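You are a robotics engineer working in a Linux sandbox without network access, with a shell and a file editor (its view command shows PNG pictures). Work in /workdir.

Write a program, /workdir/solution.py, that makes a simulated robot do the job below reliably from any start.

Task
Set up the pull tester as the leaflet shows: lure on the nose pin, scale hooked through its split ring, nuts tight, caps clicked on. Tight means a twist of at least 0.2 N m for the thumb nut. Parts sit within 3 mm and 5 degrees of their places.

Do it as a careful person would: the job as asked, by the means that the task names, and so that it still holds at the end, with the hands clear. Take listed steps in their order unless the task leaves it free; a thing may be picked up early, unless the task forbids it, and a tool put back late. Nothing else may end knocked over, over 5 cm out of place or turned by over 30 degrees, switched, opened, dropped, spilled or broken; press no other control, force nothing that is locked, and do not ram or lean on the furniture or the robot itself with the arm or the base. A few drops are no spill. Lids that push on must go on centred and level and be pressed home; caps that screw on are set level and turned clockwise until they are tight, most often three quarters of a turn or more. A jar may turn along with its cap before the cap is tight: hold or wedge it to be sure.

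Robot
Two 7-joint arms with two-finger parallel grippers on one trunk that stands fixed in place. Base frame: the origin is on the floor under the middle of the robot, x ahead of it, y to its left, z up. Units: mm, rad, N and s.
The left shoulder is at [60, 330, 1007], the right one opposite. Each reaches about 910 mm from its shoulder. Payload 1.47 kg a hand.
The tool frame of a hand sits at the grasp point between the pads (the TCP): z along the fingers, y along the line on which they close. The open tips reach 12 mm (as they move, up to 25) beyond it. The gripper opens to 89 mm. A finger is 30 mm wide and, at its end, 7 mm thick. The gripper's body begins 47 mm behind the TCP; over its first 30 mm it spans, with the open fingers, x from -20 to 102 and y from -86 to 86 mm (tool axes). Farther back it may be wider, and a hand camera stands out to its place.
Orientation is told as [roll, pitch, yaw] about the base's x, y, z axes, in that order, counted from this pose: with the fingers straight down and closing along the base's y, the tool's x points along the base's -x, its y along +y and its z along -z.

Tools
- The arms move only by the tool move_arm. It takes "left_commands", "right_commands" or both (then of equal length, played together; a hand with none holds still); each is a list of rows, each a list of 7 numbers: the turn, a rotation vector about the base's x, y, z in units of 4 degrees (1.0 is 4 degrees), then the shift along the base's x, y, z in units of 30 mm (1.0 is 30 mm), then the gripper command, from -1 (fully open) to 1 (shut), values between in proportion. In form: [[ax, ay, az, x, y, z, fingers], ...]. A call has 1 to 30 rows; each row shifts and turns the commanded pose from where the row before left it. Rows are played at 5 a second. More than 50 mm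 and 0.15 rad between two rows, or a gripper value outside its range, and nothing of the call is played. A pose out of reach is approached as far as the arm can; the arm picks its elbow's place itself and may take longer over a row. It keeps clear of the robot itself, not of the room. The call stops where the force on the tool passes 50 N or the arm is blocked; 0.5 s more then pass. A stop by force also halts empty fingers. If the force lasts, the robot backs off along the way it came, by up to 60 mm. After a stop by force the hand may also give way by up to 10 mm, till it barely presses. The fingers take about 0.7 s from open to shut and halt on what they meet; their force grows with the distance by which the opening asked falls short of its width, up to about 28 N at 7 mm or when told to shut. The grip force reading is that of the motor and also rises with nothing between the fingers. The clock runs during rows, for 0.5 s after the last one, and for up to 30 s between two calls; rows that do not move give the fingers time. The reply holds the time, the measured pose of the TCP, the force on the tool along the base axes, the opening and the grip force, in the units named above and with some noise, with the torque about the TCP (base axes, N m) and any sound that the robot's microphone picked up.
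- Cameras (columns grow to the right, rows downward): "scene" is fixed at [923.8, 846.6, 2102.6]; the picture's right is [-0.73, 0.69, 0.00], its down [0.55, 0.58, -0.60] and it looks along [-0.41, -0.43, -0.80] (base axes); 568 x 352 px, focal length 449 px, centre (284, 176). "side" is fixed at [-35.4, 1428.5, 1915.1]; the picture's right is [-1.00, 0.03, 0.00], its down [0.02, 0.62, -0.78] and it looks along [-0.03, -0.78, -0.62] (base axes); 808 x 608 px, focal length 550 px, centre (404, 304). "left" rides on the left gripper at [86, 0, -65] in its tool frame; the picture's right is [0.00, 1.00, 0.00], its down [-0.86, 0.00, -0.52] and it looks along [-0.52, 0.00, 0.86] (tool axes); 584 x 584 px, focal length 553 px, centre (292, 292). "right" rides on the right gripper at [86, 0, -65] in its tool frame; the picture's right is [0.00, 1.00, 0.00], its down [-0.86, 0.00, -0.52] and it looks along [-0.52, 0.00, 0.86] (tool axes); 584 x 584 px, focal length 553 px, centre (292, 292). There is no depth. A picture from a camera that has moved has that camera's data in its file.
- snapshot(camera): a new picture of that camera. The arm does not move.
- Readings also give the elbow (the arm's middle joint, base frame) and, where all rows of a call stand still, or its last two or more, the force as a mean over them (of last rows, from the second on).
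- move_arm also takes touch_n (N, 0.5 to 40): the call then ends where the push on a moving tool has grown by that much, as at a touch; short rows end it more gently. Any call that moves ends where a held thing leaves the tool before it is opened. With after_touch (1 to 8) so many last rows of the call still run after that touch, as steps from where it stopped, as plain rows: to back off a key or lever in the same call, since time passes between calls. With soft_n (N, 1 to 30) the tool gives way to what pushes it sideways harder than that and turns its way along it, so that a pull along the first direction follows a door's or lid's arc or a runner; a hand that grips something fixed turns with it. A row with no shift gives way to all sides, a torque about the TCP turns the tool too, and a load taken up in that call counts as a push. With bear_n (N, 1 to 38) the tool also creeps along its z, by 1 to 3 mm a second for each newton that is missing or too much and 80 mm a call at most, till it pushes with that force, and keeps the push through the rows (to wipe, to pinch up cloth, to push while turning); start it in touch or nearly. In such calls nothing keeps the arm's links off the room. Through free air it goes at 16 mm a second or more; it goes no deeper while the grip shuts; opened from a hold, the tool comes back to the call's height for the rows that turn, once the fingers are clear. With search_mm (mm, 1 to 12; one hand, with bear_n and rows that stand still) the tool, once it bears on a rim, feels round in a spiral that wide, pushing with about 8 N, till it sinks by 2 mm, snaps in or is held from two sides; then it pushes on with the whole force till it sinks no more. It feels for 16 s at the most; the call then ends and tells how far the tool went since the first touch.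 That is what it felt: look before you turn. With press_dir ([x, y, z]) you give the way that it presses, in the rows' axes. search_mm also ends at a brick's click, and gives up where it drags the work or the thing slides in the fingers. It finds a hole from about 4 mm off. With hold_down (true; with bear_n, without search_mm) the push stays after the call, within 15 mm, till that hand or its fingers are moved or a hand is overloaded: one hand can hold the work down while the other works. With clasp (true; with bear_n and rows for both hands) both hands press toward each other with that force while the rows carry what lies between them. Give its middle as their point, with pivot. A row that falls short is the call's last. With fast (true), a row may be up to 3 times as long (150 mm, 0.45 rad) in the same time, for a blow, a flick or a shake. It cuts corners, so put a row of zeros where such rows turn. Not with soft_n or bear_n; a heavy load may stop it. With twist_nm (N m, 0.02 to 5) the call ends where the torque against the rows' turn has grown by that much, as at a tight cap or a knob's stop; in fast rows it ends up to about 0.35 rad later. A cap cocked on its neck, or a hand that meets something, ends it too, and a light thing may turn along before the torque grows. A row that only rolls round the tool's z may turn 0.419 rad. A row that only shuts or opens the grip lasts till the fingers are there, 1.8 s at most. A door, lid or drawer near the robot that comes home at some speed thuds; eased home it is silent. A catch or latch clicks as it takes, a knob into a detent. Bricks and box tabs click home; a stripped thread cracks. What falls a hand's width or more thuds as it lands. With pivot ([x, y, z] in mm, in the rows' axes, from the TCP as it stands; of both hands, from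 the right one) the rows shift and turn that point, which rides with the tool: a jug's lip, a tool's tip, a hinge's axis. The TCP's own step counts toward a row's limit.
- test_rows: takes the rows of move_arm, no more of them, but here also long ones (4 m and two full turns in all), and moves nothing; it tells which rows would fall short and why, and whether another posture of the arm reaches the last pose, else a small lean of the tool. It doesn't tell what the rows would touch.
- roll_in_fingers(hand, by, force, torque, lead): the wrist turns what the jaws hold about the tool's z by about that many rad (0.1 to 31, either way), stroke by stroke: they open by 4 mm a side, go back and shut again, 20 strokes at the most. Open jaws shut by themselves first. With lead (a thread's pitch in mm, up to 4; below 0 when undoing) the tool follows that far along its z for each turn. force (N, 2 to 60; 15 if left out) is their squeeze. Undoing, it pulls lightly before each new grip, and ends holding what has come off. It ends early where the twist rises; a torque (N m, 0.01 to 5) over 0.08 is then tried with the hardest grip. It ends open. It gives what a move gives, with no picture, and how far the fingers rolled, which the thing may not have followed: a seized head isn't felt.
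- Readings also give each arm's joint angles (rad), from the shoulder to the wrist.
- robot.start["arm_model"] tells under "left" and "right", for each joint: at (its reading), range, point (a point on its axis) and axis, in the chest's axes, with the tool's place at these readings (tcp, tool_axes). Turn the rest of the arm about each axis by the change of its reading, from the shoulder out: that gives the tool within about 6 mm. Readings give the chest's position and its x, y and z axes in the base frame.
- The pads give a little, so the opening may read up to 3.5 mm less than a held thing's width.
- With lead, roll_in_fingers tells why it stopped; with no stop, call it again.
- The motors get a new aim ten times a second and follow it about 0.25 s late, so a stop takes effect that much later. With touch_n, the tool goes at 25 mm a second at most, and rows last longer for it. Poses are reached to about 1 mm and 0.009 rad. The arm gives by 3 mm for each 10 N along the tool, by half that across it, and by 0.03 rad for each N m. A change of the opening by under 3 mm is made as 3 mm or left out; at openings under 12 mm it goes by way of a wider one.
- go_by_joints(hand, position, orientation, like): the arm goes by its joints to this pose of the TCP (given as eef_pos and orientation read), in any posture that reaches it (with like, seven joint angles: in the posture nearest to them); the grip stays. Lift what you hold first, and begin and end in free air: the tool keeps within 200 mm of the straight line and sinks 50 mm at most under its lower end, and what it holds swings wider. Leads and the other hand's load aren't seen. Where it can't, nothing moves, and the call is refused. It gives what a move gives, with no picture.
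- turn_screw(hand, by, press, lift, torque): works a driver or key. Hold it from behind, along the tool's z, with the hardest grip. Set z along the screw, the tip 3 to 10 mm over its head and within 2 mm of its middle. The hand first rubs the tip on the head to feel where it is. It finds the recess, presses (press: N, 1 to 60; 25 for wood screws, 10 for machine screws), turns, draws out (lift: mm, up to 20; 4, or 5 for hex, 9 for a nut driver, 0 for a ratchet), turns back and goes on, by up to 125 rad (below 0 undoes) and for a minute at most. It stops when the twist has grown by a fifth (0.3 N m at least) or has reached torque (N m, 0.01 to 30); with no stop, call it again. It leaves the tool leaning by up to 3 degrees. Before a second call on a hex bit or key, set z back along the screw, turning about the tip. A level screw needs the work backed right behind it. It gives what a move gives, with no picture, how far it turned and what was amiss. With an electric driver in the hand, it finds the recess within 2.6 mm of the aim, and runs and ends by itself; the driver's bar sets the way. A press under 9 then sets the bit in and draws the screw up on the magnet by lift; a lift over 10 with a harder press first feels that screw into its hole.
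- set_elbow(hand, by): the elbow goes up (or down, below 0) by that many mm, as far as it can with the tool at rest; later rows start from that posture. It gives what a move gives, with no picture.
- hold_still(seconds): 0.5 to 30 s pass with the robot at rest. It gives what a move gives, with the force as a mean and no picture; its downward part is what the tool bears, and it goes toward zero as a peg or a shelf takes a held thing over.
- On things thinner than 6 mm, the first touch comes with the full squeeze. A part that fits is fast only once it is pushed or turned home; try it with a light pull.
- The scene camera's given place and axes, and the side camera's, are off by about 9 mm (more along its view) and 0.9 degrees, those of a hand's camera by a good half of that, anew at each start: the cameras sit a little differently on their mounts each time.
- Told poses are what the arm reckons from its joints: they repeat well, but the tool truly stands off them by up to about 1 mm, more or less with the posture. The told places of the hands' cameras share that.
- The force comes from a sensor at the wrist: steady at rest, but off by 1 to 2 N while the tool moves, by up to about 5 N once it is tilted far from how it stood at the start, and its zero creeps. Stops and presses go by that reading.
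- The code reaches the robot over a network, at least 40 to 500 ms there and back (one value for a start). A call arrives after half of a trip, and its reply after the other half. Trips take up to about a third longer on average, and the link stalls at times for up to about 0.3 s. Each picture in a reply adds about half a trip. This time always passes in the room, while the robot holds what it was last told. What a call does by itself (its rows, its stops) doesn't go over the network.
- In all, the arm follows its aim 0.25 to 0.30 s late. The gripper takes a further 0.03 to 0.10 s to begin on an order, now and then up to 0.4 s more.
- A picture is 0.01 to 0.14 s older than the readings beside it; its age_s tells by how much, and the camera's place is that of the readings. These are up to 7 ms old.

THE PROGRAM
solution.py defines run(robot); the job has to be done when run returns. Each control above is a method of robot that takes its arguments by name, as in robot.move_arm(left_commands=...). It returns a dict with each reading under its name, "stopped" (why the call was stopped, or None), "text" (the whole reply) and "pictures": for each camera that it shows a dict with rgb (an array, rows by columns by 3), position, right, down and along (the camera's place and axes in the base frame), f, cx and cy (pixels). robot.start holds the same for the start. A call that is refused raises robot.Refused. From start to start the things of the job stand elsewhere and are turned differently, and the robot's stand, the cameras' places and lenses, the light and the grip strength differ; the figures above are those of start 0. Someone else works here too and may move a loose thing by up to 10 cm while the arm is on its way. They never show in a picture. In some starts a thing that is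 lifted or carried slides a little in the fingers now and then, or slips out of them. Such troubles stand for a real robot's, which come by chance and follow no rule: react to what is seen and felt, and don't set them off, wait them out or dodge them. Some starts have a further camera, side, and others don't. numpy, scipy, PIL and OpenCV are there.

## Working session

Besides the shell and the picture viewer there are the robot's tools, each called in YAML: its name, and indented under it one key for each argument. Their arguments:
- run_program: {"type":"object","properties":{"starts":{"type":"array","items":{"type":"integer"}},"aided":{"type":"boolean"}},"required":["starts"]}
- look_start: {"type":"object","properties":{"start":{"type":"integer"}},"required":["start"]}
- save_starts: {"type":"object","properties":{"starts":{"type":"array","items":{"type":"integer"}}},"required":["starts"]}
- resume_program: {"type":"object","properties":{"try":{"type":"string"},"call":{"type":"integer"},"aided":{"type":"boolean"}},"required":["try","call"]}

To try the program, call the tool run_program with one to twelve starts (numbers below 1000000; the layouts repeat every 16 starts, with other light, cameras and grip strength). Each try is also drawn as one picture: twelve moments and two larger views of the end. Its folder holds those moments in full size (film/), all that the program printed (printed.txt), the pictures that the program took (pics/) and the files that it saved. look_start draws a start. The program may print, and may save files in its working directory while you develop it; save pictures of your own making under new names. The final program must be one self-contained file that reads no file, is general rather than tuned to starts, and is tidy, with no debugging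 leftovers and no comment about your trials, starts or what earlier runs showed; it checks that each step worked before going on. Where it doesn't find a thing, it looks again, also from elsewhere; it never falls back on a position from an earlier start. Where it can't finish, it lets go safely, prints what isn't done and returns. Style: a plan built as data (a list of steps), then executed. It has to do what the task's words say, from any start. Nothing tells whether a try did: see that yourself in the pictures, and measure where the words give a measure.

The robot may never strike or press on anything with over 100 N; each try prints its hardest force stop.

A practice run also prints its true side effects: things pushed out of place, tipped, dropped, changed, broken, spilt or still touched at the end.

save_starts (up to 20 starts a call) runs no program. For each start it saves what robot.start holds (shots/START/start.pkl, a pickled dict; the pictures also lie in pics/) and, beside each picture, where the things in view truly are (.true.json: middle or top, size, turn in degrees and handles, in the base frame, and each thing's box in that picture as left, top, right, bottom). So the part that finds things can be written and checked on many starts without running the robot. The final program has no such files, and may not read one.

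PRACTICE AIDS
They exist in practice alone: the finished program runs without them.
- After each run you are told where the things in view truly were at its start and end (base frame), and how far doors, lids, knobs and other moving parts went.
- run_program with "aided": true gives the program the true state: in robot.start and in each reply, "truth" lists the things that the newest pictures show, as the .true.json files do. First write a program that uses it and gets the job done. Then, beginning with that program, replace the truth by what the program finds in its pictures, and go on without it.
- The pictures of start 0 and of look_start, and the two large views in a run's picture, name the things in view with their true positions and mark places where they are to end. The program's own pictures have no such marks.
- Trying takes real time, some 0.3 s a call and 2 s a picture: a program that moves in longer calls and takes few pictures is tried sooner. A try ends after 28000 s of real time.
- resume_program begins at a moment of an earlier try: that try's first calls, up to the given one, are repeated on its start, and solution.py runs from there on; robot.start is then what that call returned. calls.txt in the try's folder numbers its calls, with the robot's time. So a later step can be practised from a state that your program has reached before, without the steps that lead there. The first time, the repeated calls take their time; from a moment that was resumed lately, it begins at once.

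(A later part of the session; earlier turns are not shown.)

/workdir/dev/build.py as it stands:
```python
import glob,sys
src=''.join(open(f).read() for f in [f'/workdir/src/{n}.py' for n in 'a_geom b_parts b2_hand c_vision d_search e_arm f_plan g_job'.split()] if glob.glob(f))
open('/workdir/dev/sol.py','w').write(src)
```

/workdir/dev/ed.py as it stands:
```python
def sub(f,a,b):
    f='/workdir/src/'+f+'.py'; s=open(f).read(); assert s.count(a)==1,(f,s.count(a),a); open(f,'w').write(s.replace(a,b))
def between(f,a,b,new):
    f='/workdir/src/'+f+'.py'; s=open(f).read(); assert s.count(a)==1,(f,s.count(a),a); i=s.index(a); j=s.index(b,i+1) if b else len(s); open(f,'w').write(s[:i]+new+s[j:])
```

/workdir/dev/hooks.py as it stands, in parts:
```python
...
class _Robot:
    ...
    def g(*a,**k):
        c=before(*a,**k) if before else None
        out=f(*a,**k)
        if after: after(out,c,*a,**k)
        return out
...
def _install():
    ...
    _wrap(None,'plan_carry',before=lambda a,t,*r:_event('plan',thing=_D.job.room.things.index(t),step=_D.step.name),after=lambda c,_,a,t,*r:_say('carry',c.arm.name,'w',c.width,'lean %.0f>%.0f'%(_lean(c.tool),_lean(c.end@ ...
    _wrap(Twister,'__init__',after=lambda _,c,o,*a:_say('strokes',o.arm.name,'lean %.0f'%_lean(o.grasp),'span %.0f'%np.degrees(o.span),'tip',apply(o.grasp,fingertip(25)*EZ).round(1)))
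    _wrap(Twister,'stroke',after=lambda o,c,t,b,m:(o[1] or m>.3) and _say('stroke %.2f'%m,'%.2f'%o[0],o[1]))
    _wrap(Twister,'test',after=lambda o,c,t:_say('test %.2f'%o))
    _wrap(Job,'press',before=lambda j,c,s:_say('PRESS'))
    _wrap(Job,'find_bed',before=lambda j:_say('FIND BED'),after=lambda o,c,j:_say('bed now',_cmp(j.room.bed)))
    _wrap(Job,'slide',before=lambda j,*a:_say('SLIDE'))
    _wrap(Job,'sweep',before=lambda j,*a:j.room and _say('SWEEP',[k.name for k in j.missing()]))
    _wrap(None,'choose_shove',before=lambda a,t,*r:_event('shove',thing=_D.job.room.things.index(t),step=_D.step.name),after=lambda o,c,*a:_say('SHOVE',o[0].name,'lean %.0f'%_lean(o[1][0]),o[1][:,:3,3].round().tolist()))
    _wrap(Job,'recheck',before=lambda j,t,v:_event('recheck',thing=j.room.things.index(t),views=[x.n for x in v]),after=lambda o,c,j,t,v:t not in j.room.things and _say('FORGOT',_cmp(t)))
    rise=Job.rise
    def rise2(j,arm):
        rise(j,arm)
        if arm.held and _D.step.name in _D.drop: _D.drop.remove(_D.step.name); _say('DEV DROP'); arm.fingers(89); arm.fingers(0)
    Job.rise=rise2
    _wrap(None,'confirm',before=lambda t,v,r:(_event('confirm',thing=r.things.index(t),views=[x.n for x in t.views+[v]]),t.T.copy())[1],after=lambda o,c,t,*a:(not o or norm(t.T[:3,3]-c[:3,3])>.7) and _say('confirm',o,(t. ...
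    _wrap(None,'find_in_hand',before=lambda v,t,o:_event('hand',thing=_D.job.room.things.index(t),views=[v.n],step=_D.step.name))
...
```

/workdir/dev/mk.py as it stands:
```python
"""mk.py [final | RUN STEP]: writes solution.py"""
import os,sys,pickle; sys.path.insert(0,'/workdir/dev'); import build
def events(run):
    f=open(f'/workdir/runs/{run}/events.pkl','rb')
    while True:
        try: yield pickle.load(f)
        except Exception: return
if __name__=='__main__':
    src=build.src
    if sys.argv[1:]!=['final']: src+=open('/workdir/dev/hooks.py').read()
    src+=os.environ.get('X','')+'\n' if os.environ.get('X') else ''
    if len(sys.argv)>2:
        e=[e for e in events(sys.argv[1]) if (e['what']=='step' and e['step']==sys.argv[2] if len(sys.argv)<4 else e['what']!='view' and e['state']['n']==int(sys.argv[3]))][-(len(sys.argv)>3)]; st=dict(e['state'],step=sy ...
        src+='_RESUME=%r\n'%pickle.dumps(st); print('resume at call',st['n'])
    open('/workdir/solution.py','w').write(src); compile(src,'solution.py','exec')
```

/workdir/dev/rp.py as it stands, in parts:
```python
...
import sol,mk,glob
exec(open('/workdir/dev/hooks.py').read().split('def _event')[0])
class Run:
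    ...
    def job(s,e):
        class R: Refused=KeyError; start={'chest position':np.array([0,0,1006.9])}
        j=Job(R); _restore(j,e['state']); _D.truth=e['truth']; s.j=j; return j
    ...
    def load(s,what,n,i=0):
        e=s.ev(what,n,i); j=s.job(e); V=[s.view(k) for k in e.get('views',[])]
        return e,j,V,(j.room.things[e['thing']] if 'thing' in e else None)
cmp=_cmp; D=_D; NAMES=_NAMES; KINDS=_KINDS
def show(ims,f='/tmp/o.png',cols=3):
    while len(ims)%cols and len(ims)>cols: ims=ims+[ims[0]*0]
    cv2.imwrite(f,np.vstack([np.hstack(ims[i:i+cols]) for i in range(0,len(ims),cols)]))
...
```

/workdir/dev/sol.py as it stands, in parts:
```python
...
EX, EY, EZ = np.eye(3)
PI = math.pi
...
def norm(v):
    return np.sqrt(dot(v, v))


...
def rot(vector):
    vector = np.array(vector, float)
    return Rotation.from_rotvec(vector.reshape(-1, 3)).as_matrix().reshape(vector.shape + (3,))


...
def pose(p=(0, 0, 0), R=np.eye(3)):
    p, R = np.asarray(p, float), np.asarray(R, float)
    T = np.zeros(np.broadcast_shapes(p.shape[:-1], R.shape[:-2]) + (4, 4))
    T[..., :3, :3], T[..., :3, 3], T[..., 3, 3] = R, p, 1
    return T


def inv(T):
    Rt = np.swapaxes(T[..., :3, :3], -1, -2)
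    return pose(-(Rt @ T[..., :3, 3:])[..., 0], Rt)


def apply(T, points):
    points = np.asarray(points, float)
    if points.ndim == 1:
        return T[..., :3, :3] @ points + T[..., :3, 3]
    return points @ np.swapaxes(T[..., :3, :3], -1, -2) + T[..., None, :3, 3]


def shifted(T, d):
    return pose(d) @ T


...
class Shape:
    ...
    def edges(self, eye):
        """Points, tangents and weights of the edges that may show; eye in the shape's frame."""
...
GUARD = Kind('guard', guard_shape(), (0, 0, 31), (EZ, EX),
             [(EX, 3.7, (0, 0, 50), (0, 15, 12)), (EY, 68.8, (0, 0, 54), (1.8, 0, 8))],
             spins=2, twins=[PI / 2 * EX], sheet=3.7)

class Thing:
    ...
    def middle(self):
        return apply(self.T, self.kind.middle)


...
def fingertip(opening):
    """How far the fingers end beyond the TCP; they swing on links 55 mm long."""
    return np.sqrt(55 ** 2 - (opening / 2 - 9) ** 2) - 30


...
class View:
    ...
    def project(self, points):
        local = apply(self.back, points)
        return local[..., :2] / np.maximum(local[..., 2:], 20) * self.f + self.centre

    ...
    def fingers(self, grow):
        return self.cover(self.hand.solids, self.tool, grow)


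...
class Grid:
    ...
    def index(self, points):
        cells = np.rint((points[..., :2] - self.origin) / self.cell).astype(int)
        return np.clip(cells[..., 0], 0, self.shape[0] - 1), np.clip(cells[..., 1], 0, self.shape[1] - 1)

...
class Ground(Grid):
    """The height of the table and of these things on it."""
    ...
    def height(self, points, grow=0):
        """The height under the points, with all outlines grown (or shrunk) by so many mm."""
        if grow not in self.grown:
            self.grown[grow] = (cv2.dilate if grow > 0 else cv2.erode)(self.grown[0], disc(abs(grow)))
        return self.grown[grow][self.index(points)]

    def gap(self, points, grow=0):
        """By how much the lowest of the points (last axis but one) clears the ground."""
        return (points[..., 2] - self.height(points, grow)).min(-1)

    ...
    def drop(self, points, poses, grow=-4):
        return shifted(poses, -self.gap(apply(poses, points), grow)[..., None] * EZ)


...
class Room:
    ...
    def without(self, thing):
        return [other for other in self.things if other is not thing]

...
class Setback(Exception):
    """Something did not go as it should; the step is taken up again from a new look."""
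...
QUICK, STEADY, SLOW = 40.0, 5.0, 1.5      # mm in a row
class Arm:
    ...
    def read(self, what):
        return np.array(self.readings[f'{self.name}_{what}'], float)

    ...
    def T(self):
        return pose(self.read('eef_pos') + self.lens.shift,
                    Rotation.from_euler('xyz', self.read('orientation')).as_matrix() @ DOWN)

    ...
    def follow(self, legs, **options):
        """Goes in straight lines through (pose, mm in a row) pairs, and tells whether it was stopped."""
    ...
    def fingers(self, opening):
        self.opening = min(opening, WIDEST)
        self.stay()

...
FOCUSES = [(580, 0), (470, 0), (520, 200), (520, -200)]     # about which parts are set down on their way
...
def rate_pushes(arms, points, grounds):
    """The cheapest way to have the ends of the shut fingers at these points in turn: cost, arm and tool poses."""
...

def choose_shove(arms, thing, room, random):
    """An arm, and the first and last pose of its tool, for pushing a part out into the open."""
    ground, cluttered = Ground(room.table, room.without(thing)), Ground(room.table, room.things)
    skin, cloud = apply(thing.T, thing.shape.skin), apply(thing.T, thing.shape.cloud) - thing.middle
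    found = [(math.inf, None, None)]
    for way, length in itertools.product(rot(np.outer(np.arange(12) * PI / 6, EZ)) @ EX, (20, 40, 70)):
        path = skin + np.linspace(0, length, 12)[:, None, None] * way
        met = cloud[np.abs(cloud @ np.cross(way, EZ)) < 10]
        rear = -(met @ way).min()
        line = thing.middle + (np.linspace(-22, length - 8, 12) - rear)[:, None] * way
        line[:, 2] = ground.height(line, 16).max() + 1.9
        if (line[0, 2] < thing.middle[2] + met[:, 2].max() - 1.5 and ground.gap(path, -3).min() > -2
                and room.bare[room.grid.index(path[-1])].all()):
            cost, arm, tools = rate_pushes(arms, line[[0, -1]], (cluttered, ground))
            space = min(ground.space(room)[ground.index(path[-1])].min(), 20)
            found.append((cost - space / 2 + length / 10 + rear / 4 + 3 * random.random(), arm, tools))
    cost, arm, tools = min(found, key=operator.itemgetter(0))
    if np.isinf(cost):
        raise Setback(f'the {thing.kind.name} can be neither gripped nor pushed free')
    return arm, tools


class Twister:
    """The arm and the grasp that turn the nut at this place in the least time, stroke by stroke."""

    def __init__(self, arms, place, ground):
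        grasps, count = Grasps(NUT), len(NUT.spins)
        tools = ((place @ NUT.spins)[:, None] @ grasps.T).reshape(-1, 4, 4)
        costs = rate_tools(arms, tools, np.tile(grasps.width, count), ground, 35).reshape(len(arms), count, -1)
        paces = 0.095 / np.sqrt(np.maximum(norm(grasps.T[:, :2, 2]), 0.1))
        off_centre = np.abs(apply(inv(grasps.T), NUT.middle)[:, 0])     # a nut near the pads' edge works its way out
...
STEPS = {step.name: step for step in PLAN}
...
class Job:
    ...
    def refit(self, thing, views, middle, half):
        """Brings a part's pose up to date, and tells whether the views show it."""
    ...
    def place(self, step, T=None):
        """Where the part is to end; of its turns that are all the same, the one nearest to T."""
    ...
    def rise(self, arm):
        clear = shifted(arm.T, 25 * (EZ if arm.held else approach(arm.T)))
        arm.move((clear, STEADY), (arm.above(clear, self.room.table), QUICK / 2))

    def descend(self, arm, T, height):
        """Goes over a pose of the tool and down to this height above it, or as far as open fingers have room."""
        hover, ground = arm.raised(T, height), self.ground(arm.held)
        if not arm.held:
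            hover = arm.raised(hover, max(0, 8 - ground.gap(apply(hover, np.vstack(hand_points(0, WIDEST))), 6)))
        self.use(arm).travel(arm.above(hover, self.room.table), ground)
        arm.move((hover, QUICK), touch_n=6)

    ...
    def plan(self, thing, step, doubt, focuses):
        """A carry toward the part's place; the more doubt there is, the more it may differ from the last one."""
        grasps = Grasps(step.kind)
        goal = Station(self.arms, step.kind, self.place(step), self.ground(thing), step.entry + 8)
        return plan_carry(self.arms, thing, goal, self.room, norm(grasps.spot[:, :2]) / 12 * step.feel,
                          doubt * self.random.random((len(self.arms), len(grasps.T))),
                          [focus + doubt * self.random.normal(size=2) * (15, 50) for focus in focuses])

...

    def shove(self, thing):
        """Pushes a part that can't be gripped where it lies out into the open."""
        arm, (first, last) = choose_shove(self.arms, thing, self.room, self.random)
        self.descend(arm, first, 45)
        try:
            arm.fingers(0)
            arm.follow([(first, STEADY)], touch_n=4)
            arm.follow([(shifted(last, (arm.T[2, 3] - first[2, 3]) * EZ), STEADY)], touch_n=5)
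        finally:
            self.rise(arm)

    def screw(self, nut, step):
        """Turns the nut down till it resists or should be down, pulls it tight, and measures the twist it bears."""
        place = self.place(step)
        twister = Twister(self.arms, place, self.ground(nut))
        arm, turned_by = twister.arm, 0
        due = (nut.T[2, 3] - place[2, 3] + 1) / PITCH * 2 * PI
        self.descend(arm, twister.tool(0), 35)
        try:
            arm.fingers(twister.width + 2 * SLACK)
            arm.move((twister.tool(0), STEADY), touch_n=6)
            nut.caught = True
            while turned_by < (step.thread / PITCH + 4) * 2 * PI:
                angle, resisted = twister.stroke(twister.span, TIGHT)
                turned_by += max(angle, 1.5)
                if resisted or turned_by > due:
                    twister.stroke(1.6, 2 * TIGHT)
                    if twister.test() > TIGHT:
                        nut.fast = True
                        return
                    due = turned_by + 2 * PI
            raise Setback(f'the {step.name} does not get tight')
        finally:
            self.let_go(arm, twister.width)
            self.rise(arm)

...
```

```bash
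cd /workdir; ls -la runs | grep 018; for d in runs/018_start{64,68,69,72,74,75,77}; do ls -la $d 2>/dev/null | head; tail -2 $d/mylog.txt 2>/dev/null; done; df -h /workdir /tmp | cat; free -m; awk '/===== guard/{f=1} f' runs/018_start70/mylog.txt | cut -c1-190 | head -40
```

```text
drwxr-xr-x  4 agent agent 4096 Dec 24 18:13 018_start64
drwxr-xr-x  4 agent agent 4096 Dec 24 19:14 018_start66
drwxr-xr-x  4 agent agent 4096 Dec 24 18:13 018_start68
drwxr-xr-x  4 agent agent 4096 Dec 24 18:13 018_start69
drwxr-xr-x  4 agent agent 4096 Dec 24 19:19 018_start70
drwxr-xr-x  4 agent agent 4096 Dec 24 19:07 018_start71
drwxr-xr-x  4 agent agent 4096 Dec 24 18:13 018_start72
drwxr-xr-x  4 agent agent 4096 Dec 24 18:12 018_start74
drwxr-xr-x  4 agent agent 4096 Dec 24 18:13 018_start75
drwxr-xr-x  4 agent agent 4096 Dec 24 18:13 018_start77
drwxr-xr-x  4 agent agent 4096 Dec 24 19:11 018_start78
drwxr-xr-x  4 agent agent 4096 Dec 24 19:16 018_start79
total 7568
drwxr-xr-x  4 agent agent    4096 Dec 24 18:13 .
drwxr-xr-x 71 agent agent    4096 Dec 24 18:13 ..
drwxr-xr-x  2 agent agent    4096 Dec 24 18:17 .link
-rw-r--r--  1 agent agent 7595818 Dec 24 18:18 events.pkl
-rw-r--r--  1 agent agent    4252 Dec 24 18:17 mycalls.txt
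-rw-r--r--  1 agent agent      61 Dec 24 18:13 mylog.txt
drwxr-xr-x  2 agent agent    4096 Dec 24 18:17 pics
-rw-r--r--  1 agent agent       0 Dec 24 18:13 printed.txt
-rw-r--r--  1 agent agent  118974 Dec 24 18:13 solution.py
0 0s 2c cwd /workdir/runs/018_start64 [375.8, 270.2, 1067.2]
total 5828
drwxr-xr-x  4 agent agent    4096 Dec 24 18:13 .
drwxr-xr-x 71 agent agent    4096 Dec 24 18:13 ..
drwxr-xr-x  2 agent agent    4096 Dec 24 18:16 .link
-rw-r--r--  1 agent agent 5814056 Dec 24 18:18 events.pkl
-rw-r--r--  1 agent agent    4245 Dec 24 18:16 mycalls.txt
-rw-r--r--  1 agent agent      60 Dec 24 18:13 mylog.txt
drwxr-xr-x  2 agent agent    4096 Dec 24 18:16 pics
-rw-r--r--  1 agent agent       0 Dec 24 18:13 printed.txt
-rw-r--r--  1 agent agent  118974 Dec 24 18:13 solution.py
0 0s 2c cwd /workdir/runs/018_start68 [464.7, 402.1, 995.3]
total 6644
drwxr-xr-x  4 agent agent    4096 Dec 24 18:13 .
drwxr-xr-x 71 agent agent    4096 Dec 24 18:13 ..
drwxr-xr-x  2 agent agent    4096 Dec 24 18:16 .link
-rw-r--r--  1 agent agent 6650502 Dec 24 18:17 events.pkl
-rw-r--r--  1 agent agent    4262 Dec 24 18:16 mycalls.txt
-rw-r--r--  1 agent agent      61 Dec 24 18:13 mylog.txt
drwxr-xr-x  2 agent agent    4096 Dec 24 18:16 pics
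-rw-r--r--  1 agent agent       0 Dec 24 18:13 printed.txt
-rw-r--r--  1 agent agent  118974 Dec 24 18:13 solution.py
0 0s 2c cwd /workdir/runs/018_start69 [477.2, 334.9, 1058.7]
total 6600
drwxr-xr-x  4 agent agent    4096 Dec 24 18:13 .
drwxr-xr-x 71 agent agent    4096 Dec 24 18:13 ..
drwxr-xr-x  2 agent agent    4096 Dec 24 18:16 .link
-rw-r--r--  1 agent agent 6606072 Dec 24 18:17 events.pkl
-rw-r--r--  1 agent agent    4258 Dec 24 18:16 mycalls.txt
-rw-r--r--  1 agent agent      61 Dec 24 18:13 mylog.txt
drwxr-xr-x  2 agent agent    4096 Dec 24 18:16 pics
-rw-r--r--  1 agent agent       0 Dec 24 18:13 printed.txt
-rw-r--r--  1 agent agent  118974 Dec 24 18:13 solution.py
0 0s 2c cwd /workdir/runs/018_start72 [414.0, 207.2, 1056.6]
total 8072
drwxr-xr-x  4 agent agent    4096 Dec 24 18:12 .
drwxr-xr-x 71 agent agent    4096 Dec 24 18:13 ..
drwxr-xr-x  2 agent agent    4096 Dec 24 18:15 .link
-rw-r--r--  1 agent agent 8113157 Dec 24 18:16 events.pkl
-rw-r--r--  1 agent agent    4293 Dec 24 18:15 mycalls.txt
-rw-r--r--  1 agent agent      60 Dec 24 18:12 mylog.txt
drwxr-xr-x  2 agent agent    4096 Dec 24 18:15 pics
-rw-r--r--  1 agent agent       0 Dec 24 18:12 printed.txt
-rw-r--r--  1 agent agent  118974 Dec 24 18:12 solution.py
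0 0s 3c cwd /workdir/runs/018_start74 [438.7, 147.9, 999.8]
total 6512
drwxr-xr-x  4 agent agent    4096 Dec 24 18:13 .
drwxr-xr-x 71 agent agent    4096 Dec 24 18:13 ..
drwxr-xr-x  2 agent agent    4096 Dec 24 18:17 .link
-rw-r--r--  1 agent agent 6515236 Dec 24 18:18 events.pkl
-rw-r--r--  1 agent agent    4253 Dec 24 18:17 mycalls.txt
-rw-r--r--  1 agent agent      61 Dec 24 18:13 mylog.txt
drwxr-xr-x  2 agent agent    4096 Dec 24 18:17 pics
-rw-r--r--  1 agent agent       0 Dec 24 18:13 printed.txt
-rw-r--r--  1 agent agent  118974 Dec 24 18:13 solution.py
0 0s 2c cwd /workdir/runs/018_start75 [409.5, 216.0, 1029.5]
total 7108
drwxr-xr-x  4 agent agent    4096 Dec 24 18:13 .
drwxr-xr-x 71 agent agent    4096 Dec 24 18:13 ..
drwxr-xr-x  2 agent agent    4096 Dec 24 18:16 .link
-rw-r--r--  1 agent agent 7123598 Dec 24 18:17 events.pkl
-rw-r--r--  1 agent agent    4256 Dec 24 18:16 mycalls.txt
-rw-r--r--  1 agent agent      61 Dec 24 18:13 mylog.txt
drwxr-xr-x  2 agent agent    4096 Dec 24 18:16 pics
-rw-r--r--  1 agent agent       0 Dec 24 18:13 printed.txt
-rw-r--r--  1 agent agent  118974 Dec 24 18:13 solution.py
0 0s 2c cwd /workdir/runs/018_start77 [414.9, 205.5, 1023.7]
Filesystem      Size  Used Avail Use% Mounted on
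/dev/vda        252G  7.3G   74G   9% /
/dev/vda        252G  7.3G   74G   9% /
               total        used        free      shared  buff/cache   available
Mem:            3984         321        3621          13         271        3663
Swap:              0           0           0
789 1552s 280c  ===== guard
795 1562s 283c  refit guard at [ 571.2 -205.   780.8] tilt 0.1 /0 err [ 0.2  0.  -0.2] dyaw -0 moved 1.3
795 1562s 284c  carry right w 3.7 lean 0>-0 tip [  0. -10.  38.] last
804 1586s 285c    > heard: thud / stopped (right hand): the held thing left the tool; the commanded pose is now the measured one
804 1586s 285c  SETBACK the guard slipped out of the fingers
814 1600s 288c  refit guard at [ 606.1 -141.5  751.7] tilt 90.0 /90 err [ 0.1 -0.5 -0.3] dyaw 0 moved 142.5
821 1612s 290c  refit guard at [ 606.2 -141.2  751.1] tilt 90.2 /90 err [ 0.2 -0.2 -0.9] dyaw 0 moved 0.7
821 1612s 290c   ===== left post
827 1621s 294c   refit post at [670.9   2.1 793.9] tilt 0.1 /0 err [ 0.9  0.1 -0.1] dyaw 0 moved 0.4
827 1621s 294c   sits? off [ 0.4 -0.1 -0.2] [ 0.  -0.1  0. ]
827 1621s 294c   ===== right post
833 1632s 298c   refit post at [670.7 -72.3 793.6] tilt 0.0 /0 err [ 0.7 -0.3 -0.4] dyaw 1 moved 0.1
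833 1632s 298c   sits? off [ 0.2  0.2 -0.4] [-0.1  0.   0.9]
840 1644s 300c  refit guard at [ 606.5 -141.1  751.7] tilt 90.0 /90 err [ 0.5 -0.1 -0.3] dyaw 0 moved 0.6
840 1644s 301c  SETBACK no grasp fits the guard where it lies
848 1658s 304c  refit guard at [ 606.5 -141.3  751.7] tilt 90.0 /90 err [ 0.5 -0.3 -0.3] dyaw 0 moved 0.2
848 1658s 305c  SETBACK no grasp fits the guard where it lies
856 1673s 307c  refit guard at [ 606.3 -141.1  750.6] tilt 89.5 /90 err [ 0.3 -0.1 -1.4] dyaw 0 moved 1.1
856 1673s 307c  SETBACK the guard can be neither gripped nor pushed free
864 1686s 309c  refit guard at [ 606.3 -141.1  750.9] tilt 89.7 /90 err [ 0.3 -0.1 -1.1] dyaw 0 moved 0.2
864 1686s 309c   ===== left post
870 1695s 313c   refit post at [670.8   1.9 793.4] tilt 0.1 /0 err [ 0.8 -0.1 -0.6] dyaw -0 moved 0.4
870 1695s 313c   sits? off [ 0.5  0.  -0.6] [ 0.  -0.1 -0.2]
870 1695s 313c   ===== right post
876 1706s 317c   refit post at [670.6 -72.5 793.5] tilt 0.0 /0 err [ 0.6 -0.5 -0.5] dyaw 1 moved 0.0
876 1706s 317c   sits? off [ 0.2  0.2 -0.4] [-0.   0.   0.7]
883 1719s 319c  refit guard at [ 606.7 -141.   751.7] tilt 90.0 /90 err [ 0.7 -0.  -0.3] dyaw 0 moved 0.9
883 1719s 319c  SETBACK no grasp fits the guard where it lies
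891 1732s 322c  refit guard at [ 606.4 -141.4  751.7] tilt 90.0 /90 err [ 0.4 -0.4 -0.3] dyaw 0 moved 0.5
891 1732s 322c  SETBACK no grasp fits the guard where it lies
899 1745s 324c  refit guard at [ 606.8 -141.5  751.7] tilt 90.0 /90 err [ 0.8 -0.5 -0.3] dyaw 0 moved 0.4
899 1745s 325c  SETBACK the guard can be neither gripped nor pushed free
907 1758s 328c  refit guard at [ 606.4 -141.5  751.7] tilt 90.0 /90 err [ 0.4 -0.5 -0.3] dyaw 0 moved 0.4
907 1758s 328c   ===== left post
913 1768s 332c   refit post at [671.    1.9 794.1] tilt 0.1 /0 err [ 1.  -0.1  0.1] dyaw -1 moved 0.6
913 1768s 332c   sits? off [ 0.5 -0.1 -0. ] [ 0.1  0.  -0.9]
913 1768s 332c   ===== right post
920 1780s 335c   refit post at [670.8 -72.6 794.1] tilt 0.0 /0 err [ 0.8 -0.6  0.1] dyaw 0 moved 0.4
920 1780s 335c   sits? off [ 0.2  0.1 -0. ] [-0.  -0.   0.4]
928 1794s 337c  refit guard at [ 606.4 -141.2  750.9] tilt 89.4 /90 err [ 0.4 -0.2 -1.1] dyaw 0 moved 0.8
```

View /workdir/runs/018_start70/film.png

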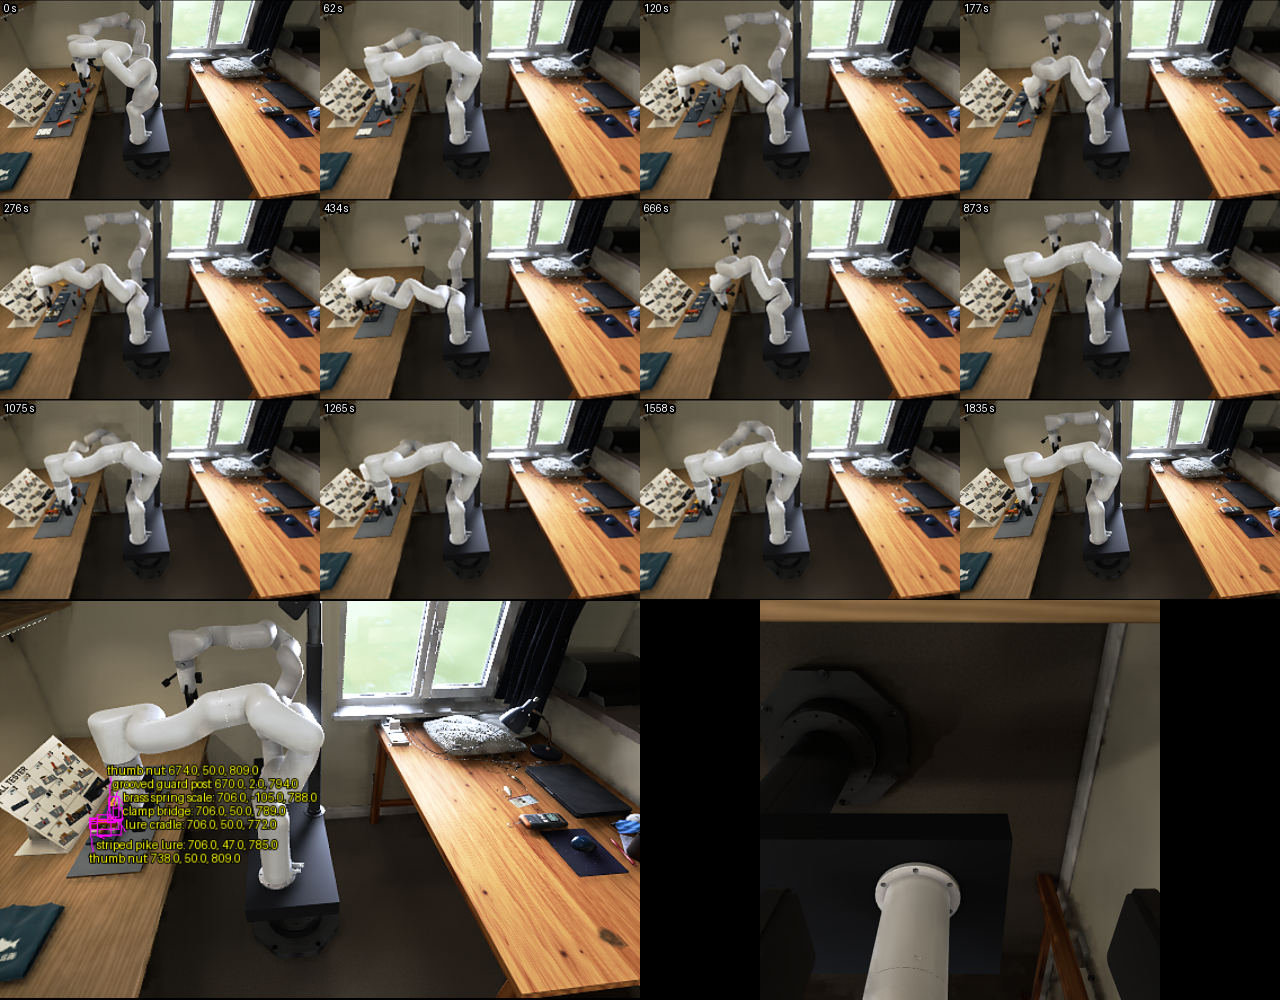

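View /tmp/o.png

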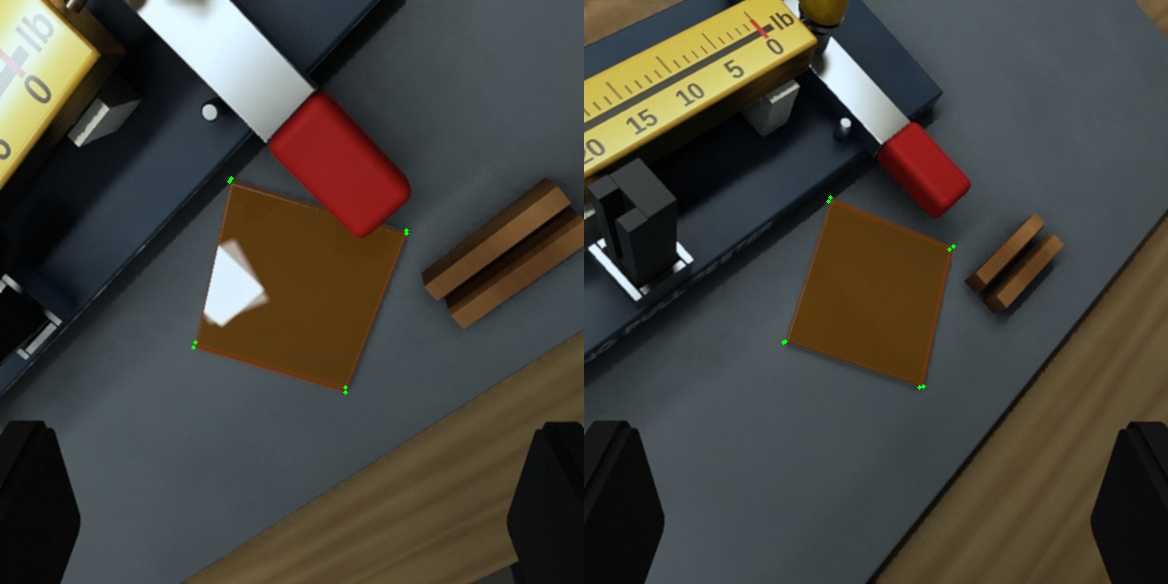

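```bash
cd /workdir/dev; python3 - <<'EOF'
from ed import *
between('f_plan',"def choose_shove(","class Twister",'''def choose_shove(arms, thing, room, random):
    """How to move a part out into the open: an arm, the first and last pose of its tool, and whether the fingertips
    drag the part by its top or else push it from behind."""
    ground, cluttered = Ground(room.table, room.without(thing)), Ground(room.table, room.things)
    skin, cloud = apply(thing.T, thing.shape.skin), apply(thing.T, thing.shape.cloud) - thing.middle
    skin, top = skin[ground.gap(skin[:, None], -3) > -2], cloud[norm(cloud[:, :2]) < 12, 2].max()
    found = [(math.inf, None, None, None)]
    for way, length in itertools.product(rot(np.outer(np.arange(12) * PI / 6, EZ)) @ EX, (20, 40, 70)):
        path = skin + np.linspace(0, length, 12)[:, None, None] * way
        if not len(skin) or ground.gap(path, -3).min() < -2 or not room.bare[room.grid.index(path[-1])].all():
            continue
        met = cloud[np.abs(cloud @ np.cross(way, EZ)) < 10]
        rear = -(met @ way).min()
        line = thing.middle + (np.linspace(-22, length - 8, 12) - rear)[:, None] * way
        line[:, 2] = ground.height(line, 16).max() + 1.9
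        means = [(True, 10, thing.middle + top * EZ + np.outer((0, length), way), ground)]
        if line[0, 2] < thing.middle[2] + met[:, 2].max() - 3:
            means.append((False, rear / 4, line[[0, -1]], cluttered))
        space = min(ground.space(room)[ground.index(path[-1])].min(), 20)
        for drags, risk, points, at_first in means:
            cost, arm, tools = rate_pushes(arms, points, (at_first, ground))
            found.append((cost + risk - space / 2 + length / 10 + 3 * random.random(), arm, tools, drags))
    cost, *shove = min(found, key=operator.itemgetter(0))
    if np.isinf(cost):
        raise Setback(f'the {thing.kind.name} can be neither gripped nor pushed free')
    return shove


''')
between('g_job',"    def shove(self, thing):","    def screw(",'''    def shove(self, thing):
        """Moves a part that can't be gripped where it lies out into the open."""
        arm, (first, last), drags = choose_shove(self.arms, thing, self.room, self.random)
        self.descend(arm, first, 45)
        try:
            arm.fingers(0)
            arm.follow([(shifted(first, 4 * EZ), STEADY), (shifted(first, -5 * drags * EZ), SLOW)], touch_n=4)
            last = shifted(last, (arm.T[2, 3] - first[2, 3]) * EZ)
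            if drags:
                arm.follow([(arm.T, SLOW)] * 4 + [(last, 2 * SLOW)], bear_n=5, press_dir=[0, 0, -1])
            else:
                arm.follow([(last, STEADY)], touch_n=5)
        finally:
            self.rise(arm)

''')
sub('b_parts',"""             [(EX, 3.7, (0, 0, 50), (0, 15, 12)), (EY, 68.8, (0, 0, 54), (1.8, 0, 8))],
""","""             [(EX, 3.7, (0, 0, 50), (0, 15, 12)), (EY, 68.8, (0, 0, 54), (1.8, 0, 8)),
              (EZ, 62, (0, 0, 31), (1.8, 15, 0))],
""")
s=open('hooks.py').read(); s=s.replace("o[1][:,:3,3].round().tolist()))","o[1][:,:3,3].round().tolist(),'DRAG'*o[2]))"); open('hooks.py','w').write(s)
EOF
cd ..; python3 dev/build.py; cat > dev/mc.py <<'EOF'
from rp import *
import multiprocessing as mp
def one(run,name,count):
    r=Run(run); e=[e for e in r.E if e['what']=='plan' and e['step']==name][0]; rng=np.random.default_rng(5); out=[]
    while len(out)<count:
        j=r.job(e); t=j.room.things[e['thing']]; step=STEPS[name]; g=j.ground(t); B=j.room.bed.T
        goal=apply(B,step.place[:3,3]); p=np.array([B[0,3]-50-rng.uniform(0,90),goal[1]+rng.uniform(-200 if name=='guard' else -120,80),0])
        k=t.kind; rests=[R for R in k.rests if np.ptp(k.shape.hull@R.T,axis=0)[2]<35]
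        R=rot(rng.uniform(0,7)*EZ)@rests[rng.integers(len(rests))]; T=g.drop(k.shape.cloud,pose(p-R@k.middle,R),0)
        if abs(apply(T,k.shape.cloud)[:,2].min()-j.room.table-10)>.3: continue
        t.T=T; log=[]
        for i in range(4):
            try: c=j.plan(t,step,0,FOCUSES[:1]); log.append('w%.0f%s'%(c.width,'L' if c.last else '')); break
            except Miss: pass
            try: a,(f,l),d=choose_shove(j.arms,t,j.room,rng)
            except Setback: log.append('STUCK%s'%(t.middle-B[:3,3]).round()); break
            v=(l-f)[:3,3]; log.append('%s%.0f'%('drag' if d else 'push',norm(v))); t.T=shifted(t.T,v*(1 if d else 1-22/norm(v)+8/norm(v)))
        out.append('>'.join(log))
    return name,out
if __name__=='__main__':
    with mp.Pool(2) as p:
        for n,o in p.starmap(one,[('018_start70',a.split(':')[0],int(a.split(':')[1])) for a in sys.argv[1:]],1): print(n,' | '.join(o))
EOF
cd dev; time timeout 570 python3 mc.py guard:40 'peg cap:14' 'near nut:14' 'right post:10'
```

```text
guard w69 | w69 | w69 | w69 | w69 | w69 | w69 | w62 | w62 | w69 | w69 | w69 | w69 | w69 | w62 | w62 | w69 | w62 | w69 | w69 | w69 | w69 | w69 | w69 | w69 | w69 | w62 | w62 | w69 | w62 | w69 | w69 | w62 | w69 | w69 | w69 | w69 | w69 | w69 | w69
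peg cap w19 | w19L | drag20>w19 | w19L | w19L | w19 | w19L | w19 | w19 | w19 | w19 | w19L | w19 | w19
near nut w26L | w26L | w26L | w26L | w26 | w26L | w26L | w26L | w26L | w26 | w26L | w26L | w26 | w26
right post w16L | w16 | w16 | w16 | w16L | w16 | w16 | w16L | w16 | w16
real	3m44.263s
user	6m21.166s
sys	0m20.094s
```

```bash
cd /workdir; ./dev/x 300 <<'EOF'
r=Run('018_start70',900)
for e in [e for e in r.E if e['what']=='plan' and e['step']=='guard'][1:4]:
    j=r.job(e); t=j.room.things[e['thing']]
    ln=lambda T:np.degrees(np.arccos(-T[2,2]))*np.sign(T[2,0])
    try:
        c=j.plan(t,STEPS['guard'],0,FOCUSES)
        print(e['state']['n'],c.arm.name,c.width,'lean %.0f > %.0f'%(ln(c.tool),ln(c.end@c.grasp)),c.end[:3,3].round(),c.last,apply(c.grasp,fingertip(c.width)*EZ).round(1))
    except Setback as s: print(e['state']['n'],s)
    a,T,d=choose_shove(j.arms,t,j.room,j.random); print(a.name,T[:,:3,3].round(),ln(T[0]),d)
EOF
X="_MAXT=2800; _MAXREAL=3000; _MAXSB=8; _plan=Job.plan; _cnt=[2]
def _p2(j,*a):
    if _cnt[0]>0:
        _cnt[0]-=1; raise Miss('dev forced')
    return _plan(j,*a)
Job.plan=_p2" python3 dev/mk.py 018_start70 guard 840; grep -n "^84[01] " runs/018_start70/calls.txt
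```

```text
840 right 62.0 lean 10 > 10 [574.  27. 752.] False [-1.2 12.  31. ]
right [[ 606. -141.  778.]
 [ 596. -124.  778.]] nan True
848 right 62.0 lean 10 > 10 [606. -27. 752.] False [ 1.2 12.  31. ]
right [[ 606. -141.  778.]
 [ 596. -124.  778.]] nan True
883 right 62.0 lean 10 > 10 [574.  27. 752.] False [-1.2 12.  31. ]
right [[ 607. -141.  778.]
 [ 587. -106.  778.]] nan True
resume at call 840
840:840 1644.6 s snapshot
841:841 1649.0 s go_by_joints/tmp/xQFa4.py:6: RuntimeWarning: invalid value encountered in arccos
  ln=lambda T:np.degrees(np.arccos(-T[2,2]))*np.sign(T[2,0])
```

resume_program:
  try: "018_start70"
  call: 840
  aided: true

```text
start 70: the program crashed; ended at 2144 s after 225 calls; force stops 0; side effects: none; picture: runs/019_start70/film.png
truly, at the start (base frame, mm): lure cradle middle [705.0, 225.0, 758.0], turned -90.0 degrees; striped pike lure middle [540.0, 39.0, 759.0], turned 6.0 degrees; clamp bridge middle [592.0, 157.0, 763.0], turned -61.0 degrees; pull lever middle [493.0, -318.0, 766.0], turned 159.0 degrees; brass spring scale middle [767.0, -386.0, 761.0], turned -48.0 degrees; grooved guard post middle [575.0, -60.0, 780.0], turned -90.0 degrees; grooved guard post middle [499.0, -83.0, 770.0], turned 17.0 degrees; amber guard middle [570.0, -205.0, 781.0], turned -90.0 degrees; thumb nut middle [527.0, 95.0, 757.0], turned -174.0 degrees; thumb nut middle [493.0, -15.0, 747.0], turned -57.0 degrees; pivot cap middle [624.0, -246.0, 758.0], turned -129.0 degrees; peg cap middle [657.0, -454.0, 748.0], turned -171.0 degrees; tester board middle [645.0, -80.0, 751.0], turned -90.0 degrees
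truly, at the end (base frame, mm): lure cradle middle [706.0, 50.0, 772.0], turned -91.0 degrees; striped pike lure middle [706.0, 47.0, 785.0], turned -91.0 degrees; clamp bridge middle [706.0, 50.0, 789.0], turned -90.0 degrees; pull lever middle [680.0, -186.0, 785.0], turned -91.0 degrees; brass spring scale middle [838.0, -401.0, 753.0], turned -51.0 degrees; grooved guard post middle [670.0, 2.0, 794.0], turned -91.0 degrees; grooved guard post middle [670.0, -72.0, 794.0], turned 90.0 degrees; amber guard middle [670.0, -35.0, 809.0], turned 90.0 degrees; thumb nut middle [738.0, 50.0, 809.0], turned -123.0 degrees; thumb nut middle [674.0, 50.0, 809.0], turned -84.0 degrees; pivot cap middle [736.0, -187.0, 785.0], turned -32.0 degrees; peg cap middle [706.0, -187.0, 804.0], turned 161.0 degrees
guard: dev forced
guard: dev forced
scale: no grasp fits the scale where it lies
scale: no grasp fits the scale where it lies
scale: no grasp fits the scale where it lies
scale: no grasp takes the scale to its place
scale: no grasp takes the scale to its place
scale: no grasp takes the scale to its place
scale: no grasp takes the scale to its place
scale: no grasp takes the scale to its place
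Traceback (most recent call last):
  File "solution.py", line 2267, in run
    try: _run(_Robot(robot))
         ~~~~^^^^^^^^^^^^^^^
  File "solution.py", line 2139, in run
    job.finish()
    ~~~~~~~~~~^^
  File "solution.py", line 2125, in finish
    arm.park(self.ground())
    ~~~~~~~~^^^^^^^^^^^^^^^
  File "solution.py", line 1353, in park
    self.travel(pose(self.shoulder + (330, 60 * self.side, 80), rot(PI * EZ) @ DOWN), ground)
    ~~~~~~~~~~~^^^^^^^^^^^^^^^^^^^^^^^^^^^^^^^^^^^^^^^^^^^^^^^^^^^^^^^^^^^^^^^^^^^^^^^^^^^^^^
  File "solution.py", line 1336, in travel
    self.stay()
    ~~~~~~~~~^^
  File "solution.py", line 1294, in stay
    return self.play([self.T] * rows, **options)
           ~~~~~~~~~^^^^^^^^^^^^^^^^^^^^^^^^^^^^
  File "solution.py", line 1290, in play
    return any(self.call(self.robot.move_arm, **{f'{self.name}_commands': rows[i:i + 30]}, **options)
  File "solution.py", line 1290, in <genexpr>
    return any(self.call(self.robot.move_arm, **{f'{self.name}_commands': rows[i:i + 30]}, **options)
               ~~~~~~~~~^^^^^^^^^^^^^^^^^^^^^^^^^^^^^^^^^^^^^^^^^^^^^^^^^^^^^^^^^^^^^^^^^^^^^^^^^^^^^
  File "solution.py", line 1277, in call
    self.readings.update(self.listen(control(**arguments)))
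                                     ~~~~~~~^^^^^^^^^^^^^
  File "solution.py", line 2165, in f
    if _D.t>_MAXT+150 or _tm.time()-_D.t0>_MAXREAL: raise SystemError('dev: out of time')
                                                    ^^^^^^^^^^^^^^^^^^^^^^^^^^^^^^^^^^^^^
SystemError: dev: out of time
```

```bash
cd /workdir; cut -c1-200 runs/019_start70/mylog.txt | head -70
```

```text
0 0s 3c cwd /workdir/runs/019_start70 [389.4, 389.8, 1087.2]
840 0s 3c  ===== guard
850 1651s 5c  LOST guard [ 606. -141.  752.]
853 1655s 7c  LOST guard [ 606. -141.  752.]
853 1655s 7c  SWEEP ['guard']
881 1685s 14c  found guard [671. -36. 814.] 1.5/0.55
887 1695s 17c  refit guard at [671.1 -37.3 833.3] tilt 42.3 /11 err [ 1.1 -0.3 19.3] dyaw 1 BAD moved 19.7
887 1695s 17c  SETBACK dev forced
893 1703s 20c  refit guard at [671.  -37.4 835.4] tilt 1.8 /11 err [ 1.  -0.4 21.4] dyaw 0 BAD moved 2.1
893 1703s 20c  SETBACK dev forced
899 1710s 24c  refit guard at [671.1 -38.4 837. ] tilt 2.9 /11 err [ 1.1 -1.4 23. ] dyaw 0 BAD moved 1.9
899 1710s 28c  SHOVE left lean 26 [[673.0, -41.0, 897.0], [733.0, -6.0, 897.0]] DRAG
907 1738s 29c    > 
916 1748s 32c  refit guard at [670.4 -35.  808.7] tilt 0.0 /0 err [ 0.4 -0.  -0.3] dyaw -0 moved 28.5
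916 1748s 32c  sits? off [-0.7  0.1 -0.3] [-0.   0.   0.2]
916 1748s 32c  ===== lever
923 1762s 35c  refit lever at [ 680.6 -186.3  784.7] tilt 0.5 /0 err [ 0.6 -0.3 -0.3] dyaw -0 moved 1.4
923 1762s 35c  sits? off [ 0.2  1.2 -0.4] [-0.3  0.4 -1.7]
923 1762s 35c  ===== scale
930 1774s 37c  bed moved [-0.44  0.07 -0.04  0.17] now [706.64 -57.12 763.95]
930 1774s 37c  LOST scale [ 707. -109.  792.]
933 1779s 39c  LOST scale [ 707. -109.  792.]
933 1779s 39c  SWEEP ['scale']
959 1810s 44c  found scale [ 843. -337.  748.] 1.7/0.55
967 1823s 48c  refit scale at [ 839.2 -332.1  752.1] tilt 173.0 /180 err [ 1.2  0.9 -0.9] dyaw 0 BAD moved 1.6
967 1823s 50c  SETBACK no grasp fits the scale where it lies
975 1838s 53c  refit scale at [ 838.7 -332.   751.9] tilt 172.6 /180 err [ 0.7  1.  -1.1] dyaw 0 BAD moved 0.5
975 1838s 54c  SETBACK no grasp fits the scale where it lies
983 1850s 57c  refit scale at [ 838.7 -332.6  752. ] tilt 180.0 /180 err [ 0.7  0.4 -1. ] dyaw 0 moved 0.5
983 1850s 58c  SHOVE right lean -34 [[840.0, -337.0, 785.0], [840.0, -377.0, 785.0]] DRAG
990 1871s 59c    > 
999 1884s 62c  refit scale at [ 836.9 -368.   751.4] tilt 168.7 /180 err [-3.1  4.  -1.6] dyaw 0 BAD moved 36.0
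999 1884s 63c  SETBACK no grasp fits the scale where it lies
1007 1896s 66c  refit scale at [ 839.8 -371.8  752.3] tilt 180.0 /180 err [-0.2  0.2 -0.7] dyaw 0 moved 4.9
1007 1896s 107c  SETBACK no grasp takes the scale to its place
1015 1935s 110c  refit scale at [ 839.6 -371.6  752.4] tilt 179.9 /180 err [-0.4  0.4 -0.6] dyaw 0 moved 0.3
1015 1935s 113c  SHOVE right lean 26 [[845.0, -375.0, 785.0], [855.0, -393.0, 785.0]] DRAG
1022 1957s 113c    > 
1031 1970s 117c  refit scale at [ 850.7 -386.   752.3] tilt 180.0 /180 err [ 0.7 -0.  -0.7] dyaw 0 moved 18.2
1031 1970s 166c  SETBACK no grasp takes the scale to its place
1038 2009s 170c  refit scale at [ 850.4 -385.7  752.2] tilt 179.7 /180 err [ 0.4  0.3 -0.8] dyaw 0 moved 0.4
1038 2009s 224c  SETBACK no grasp takes the scale to its place
1044 2045s 228c  refit scale at [ 850.7 -386.1  752. ] tilt 180.0 /180 err [ 0.7 -0.1 -1. ] dyaw 0 moved 0.6
1044 2045s 232c  SHOVE right lean 34 [[873.0, -355.0, 770.0], [856.0, -384.0, 770.0]] 
1058 2074s 237c  refit scale at [ 830.6 -392.7  751.8] tilt 168.7 /180 err [-7.4  8.3 -1.2] dyaw 0 BAD moved 20.3
1058 2074s 283c  SETBACK no grasp takes the scale to its place
1064 2111s 287c  refit scale at [ 837.3 -401.1  752.9] tilt 165.5 /180 err [-0.7 -0.1 -0.1] dyaw 0 BAD moved 10.8
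1064 2111s 327c  SETBACK no grasp takes the scale to its place
1064 2111s 327c  FAILED scale dev: too many setbacks
1065 2144s 327c Traceback (most recent call last):
  File "solution.py", line 2267, in run
    try: _run(_Robot(robot))
         ~~~~^^^^^^^^^^^^^^^
  File "solution.py", line 2139, in run
    job.finish()
    ~~~~~~~~~~^^
  File "solution.py", line 2125, in finish
    arm.park(self.ground())
    ~~~~~~~~^^^^^^^^^^^^^^^
  File "solution.py", line 1353, in park
    self.travel(pose(self.shoulder + (330, 60 * self.side, 80), rot(PI * EZ) @ DOWN), ground)
    ~~~~~~~~~~~^^^^^^^^^^^^^^^^^^^^^^^^^^^^^^^^^^^^^^^^^^^^^^^^^^^^^^^^^^^^^^^^^^^^^^^^^^^^^^
  File "solution.py", line 1336, in travel
    self.stay()
    ~~~~~~~~~^^
  File "solution.py", line 1294, in stay
    return self.play([self.T] * rows, **options)
           ~~~~~~~~~^^^^^^^^^^^^^^^^^^^^^^^^^^^^
  File "solution.py", line 1290, in play
    return any(self.call(self.robot.move_arm, **{f'{self.name}_commands': rows[i:i + 30]}, **options)
```

```bash
cd /workdir; cat > dev/ov.py <<'EOF'
from rp import *
def ov(v,things,col=(0,255,0)):
    im=np.ascontiguousarray(v.rgb[...,::-1])
    for t in things:
        p,_,w=t.shape.edges(apply(inv(t.T),v.eye))
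        for q in v.project(apply(t.T,p[w>0])): cv2.circle(im,tuple(int(x) for x in q),1,col,-1)
    return im
EOF
./dev/x 200 <<'EOF'
from ov import ov
r=Run('019_start70',900)
e,j,V,t=r.load('refit',887); print(cmp(t),[ (x['centre'],x['size'],x['yaw'],x['tilt']) for x in V[0].truth if x['name']=='amber guard']); j.refit(t,V,*e['args']); print(cmp(t))
ims=[ov(v,[t]) for v in V]
e,j,V,t=r.load('refit',893); j.refit(t,V,*e['args'])
show([cv2.resize(i,(480,480)) for i in ims+[ov(v,[t]) for v in V]],cols=2)
EOF
```

```text
guard at [670.8 -36.2 813.6] tilt 12.9 /11 err [ 0.8  0.8 -0.4] dyaw 0 [([670.0, -37.0, 814.0], [69.0, 4.0, 62.0], 90.0, 11)]
guard at [671.1 -37.3 833.3] tilt 42.3 /11 err [ 1.1 -0.3 19.3] dyaw 1 BAD
```

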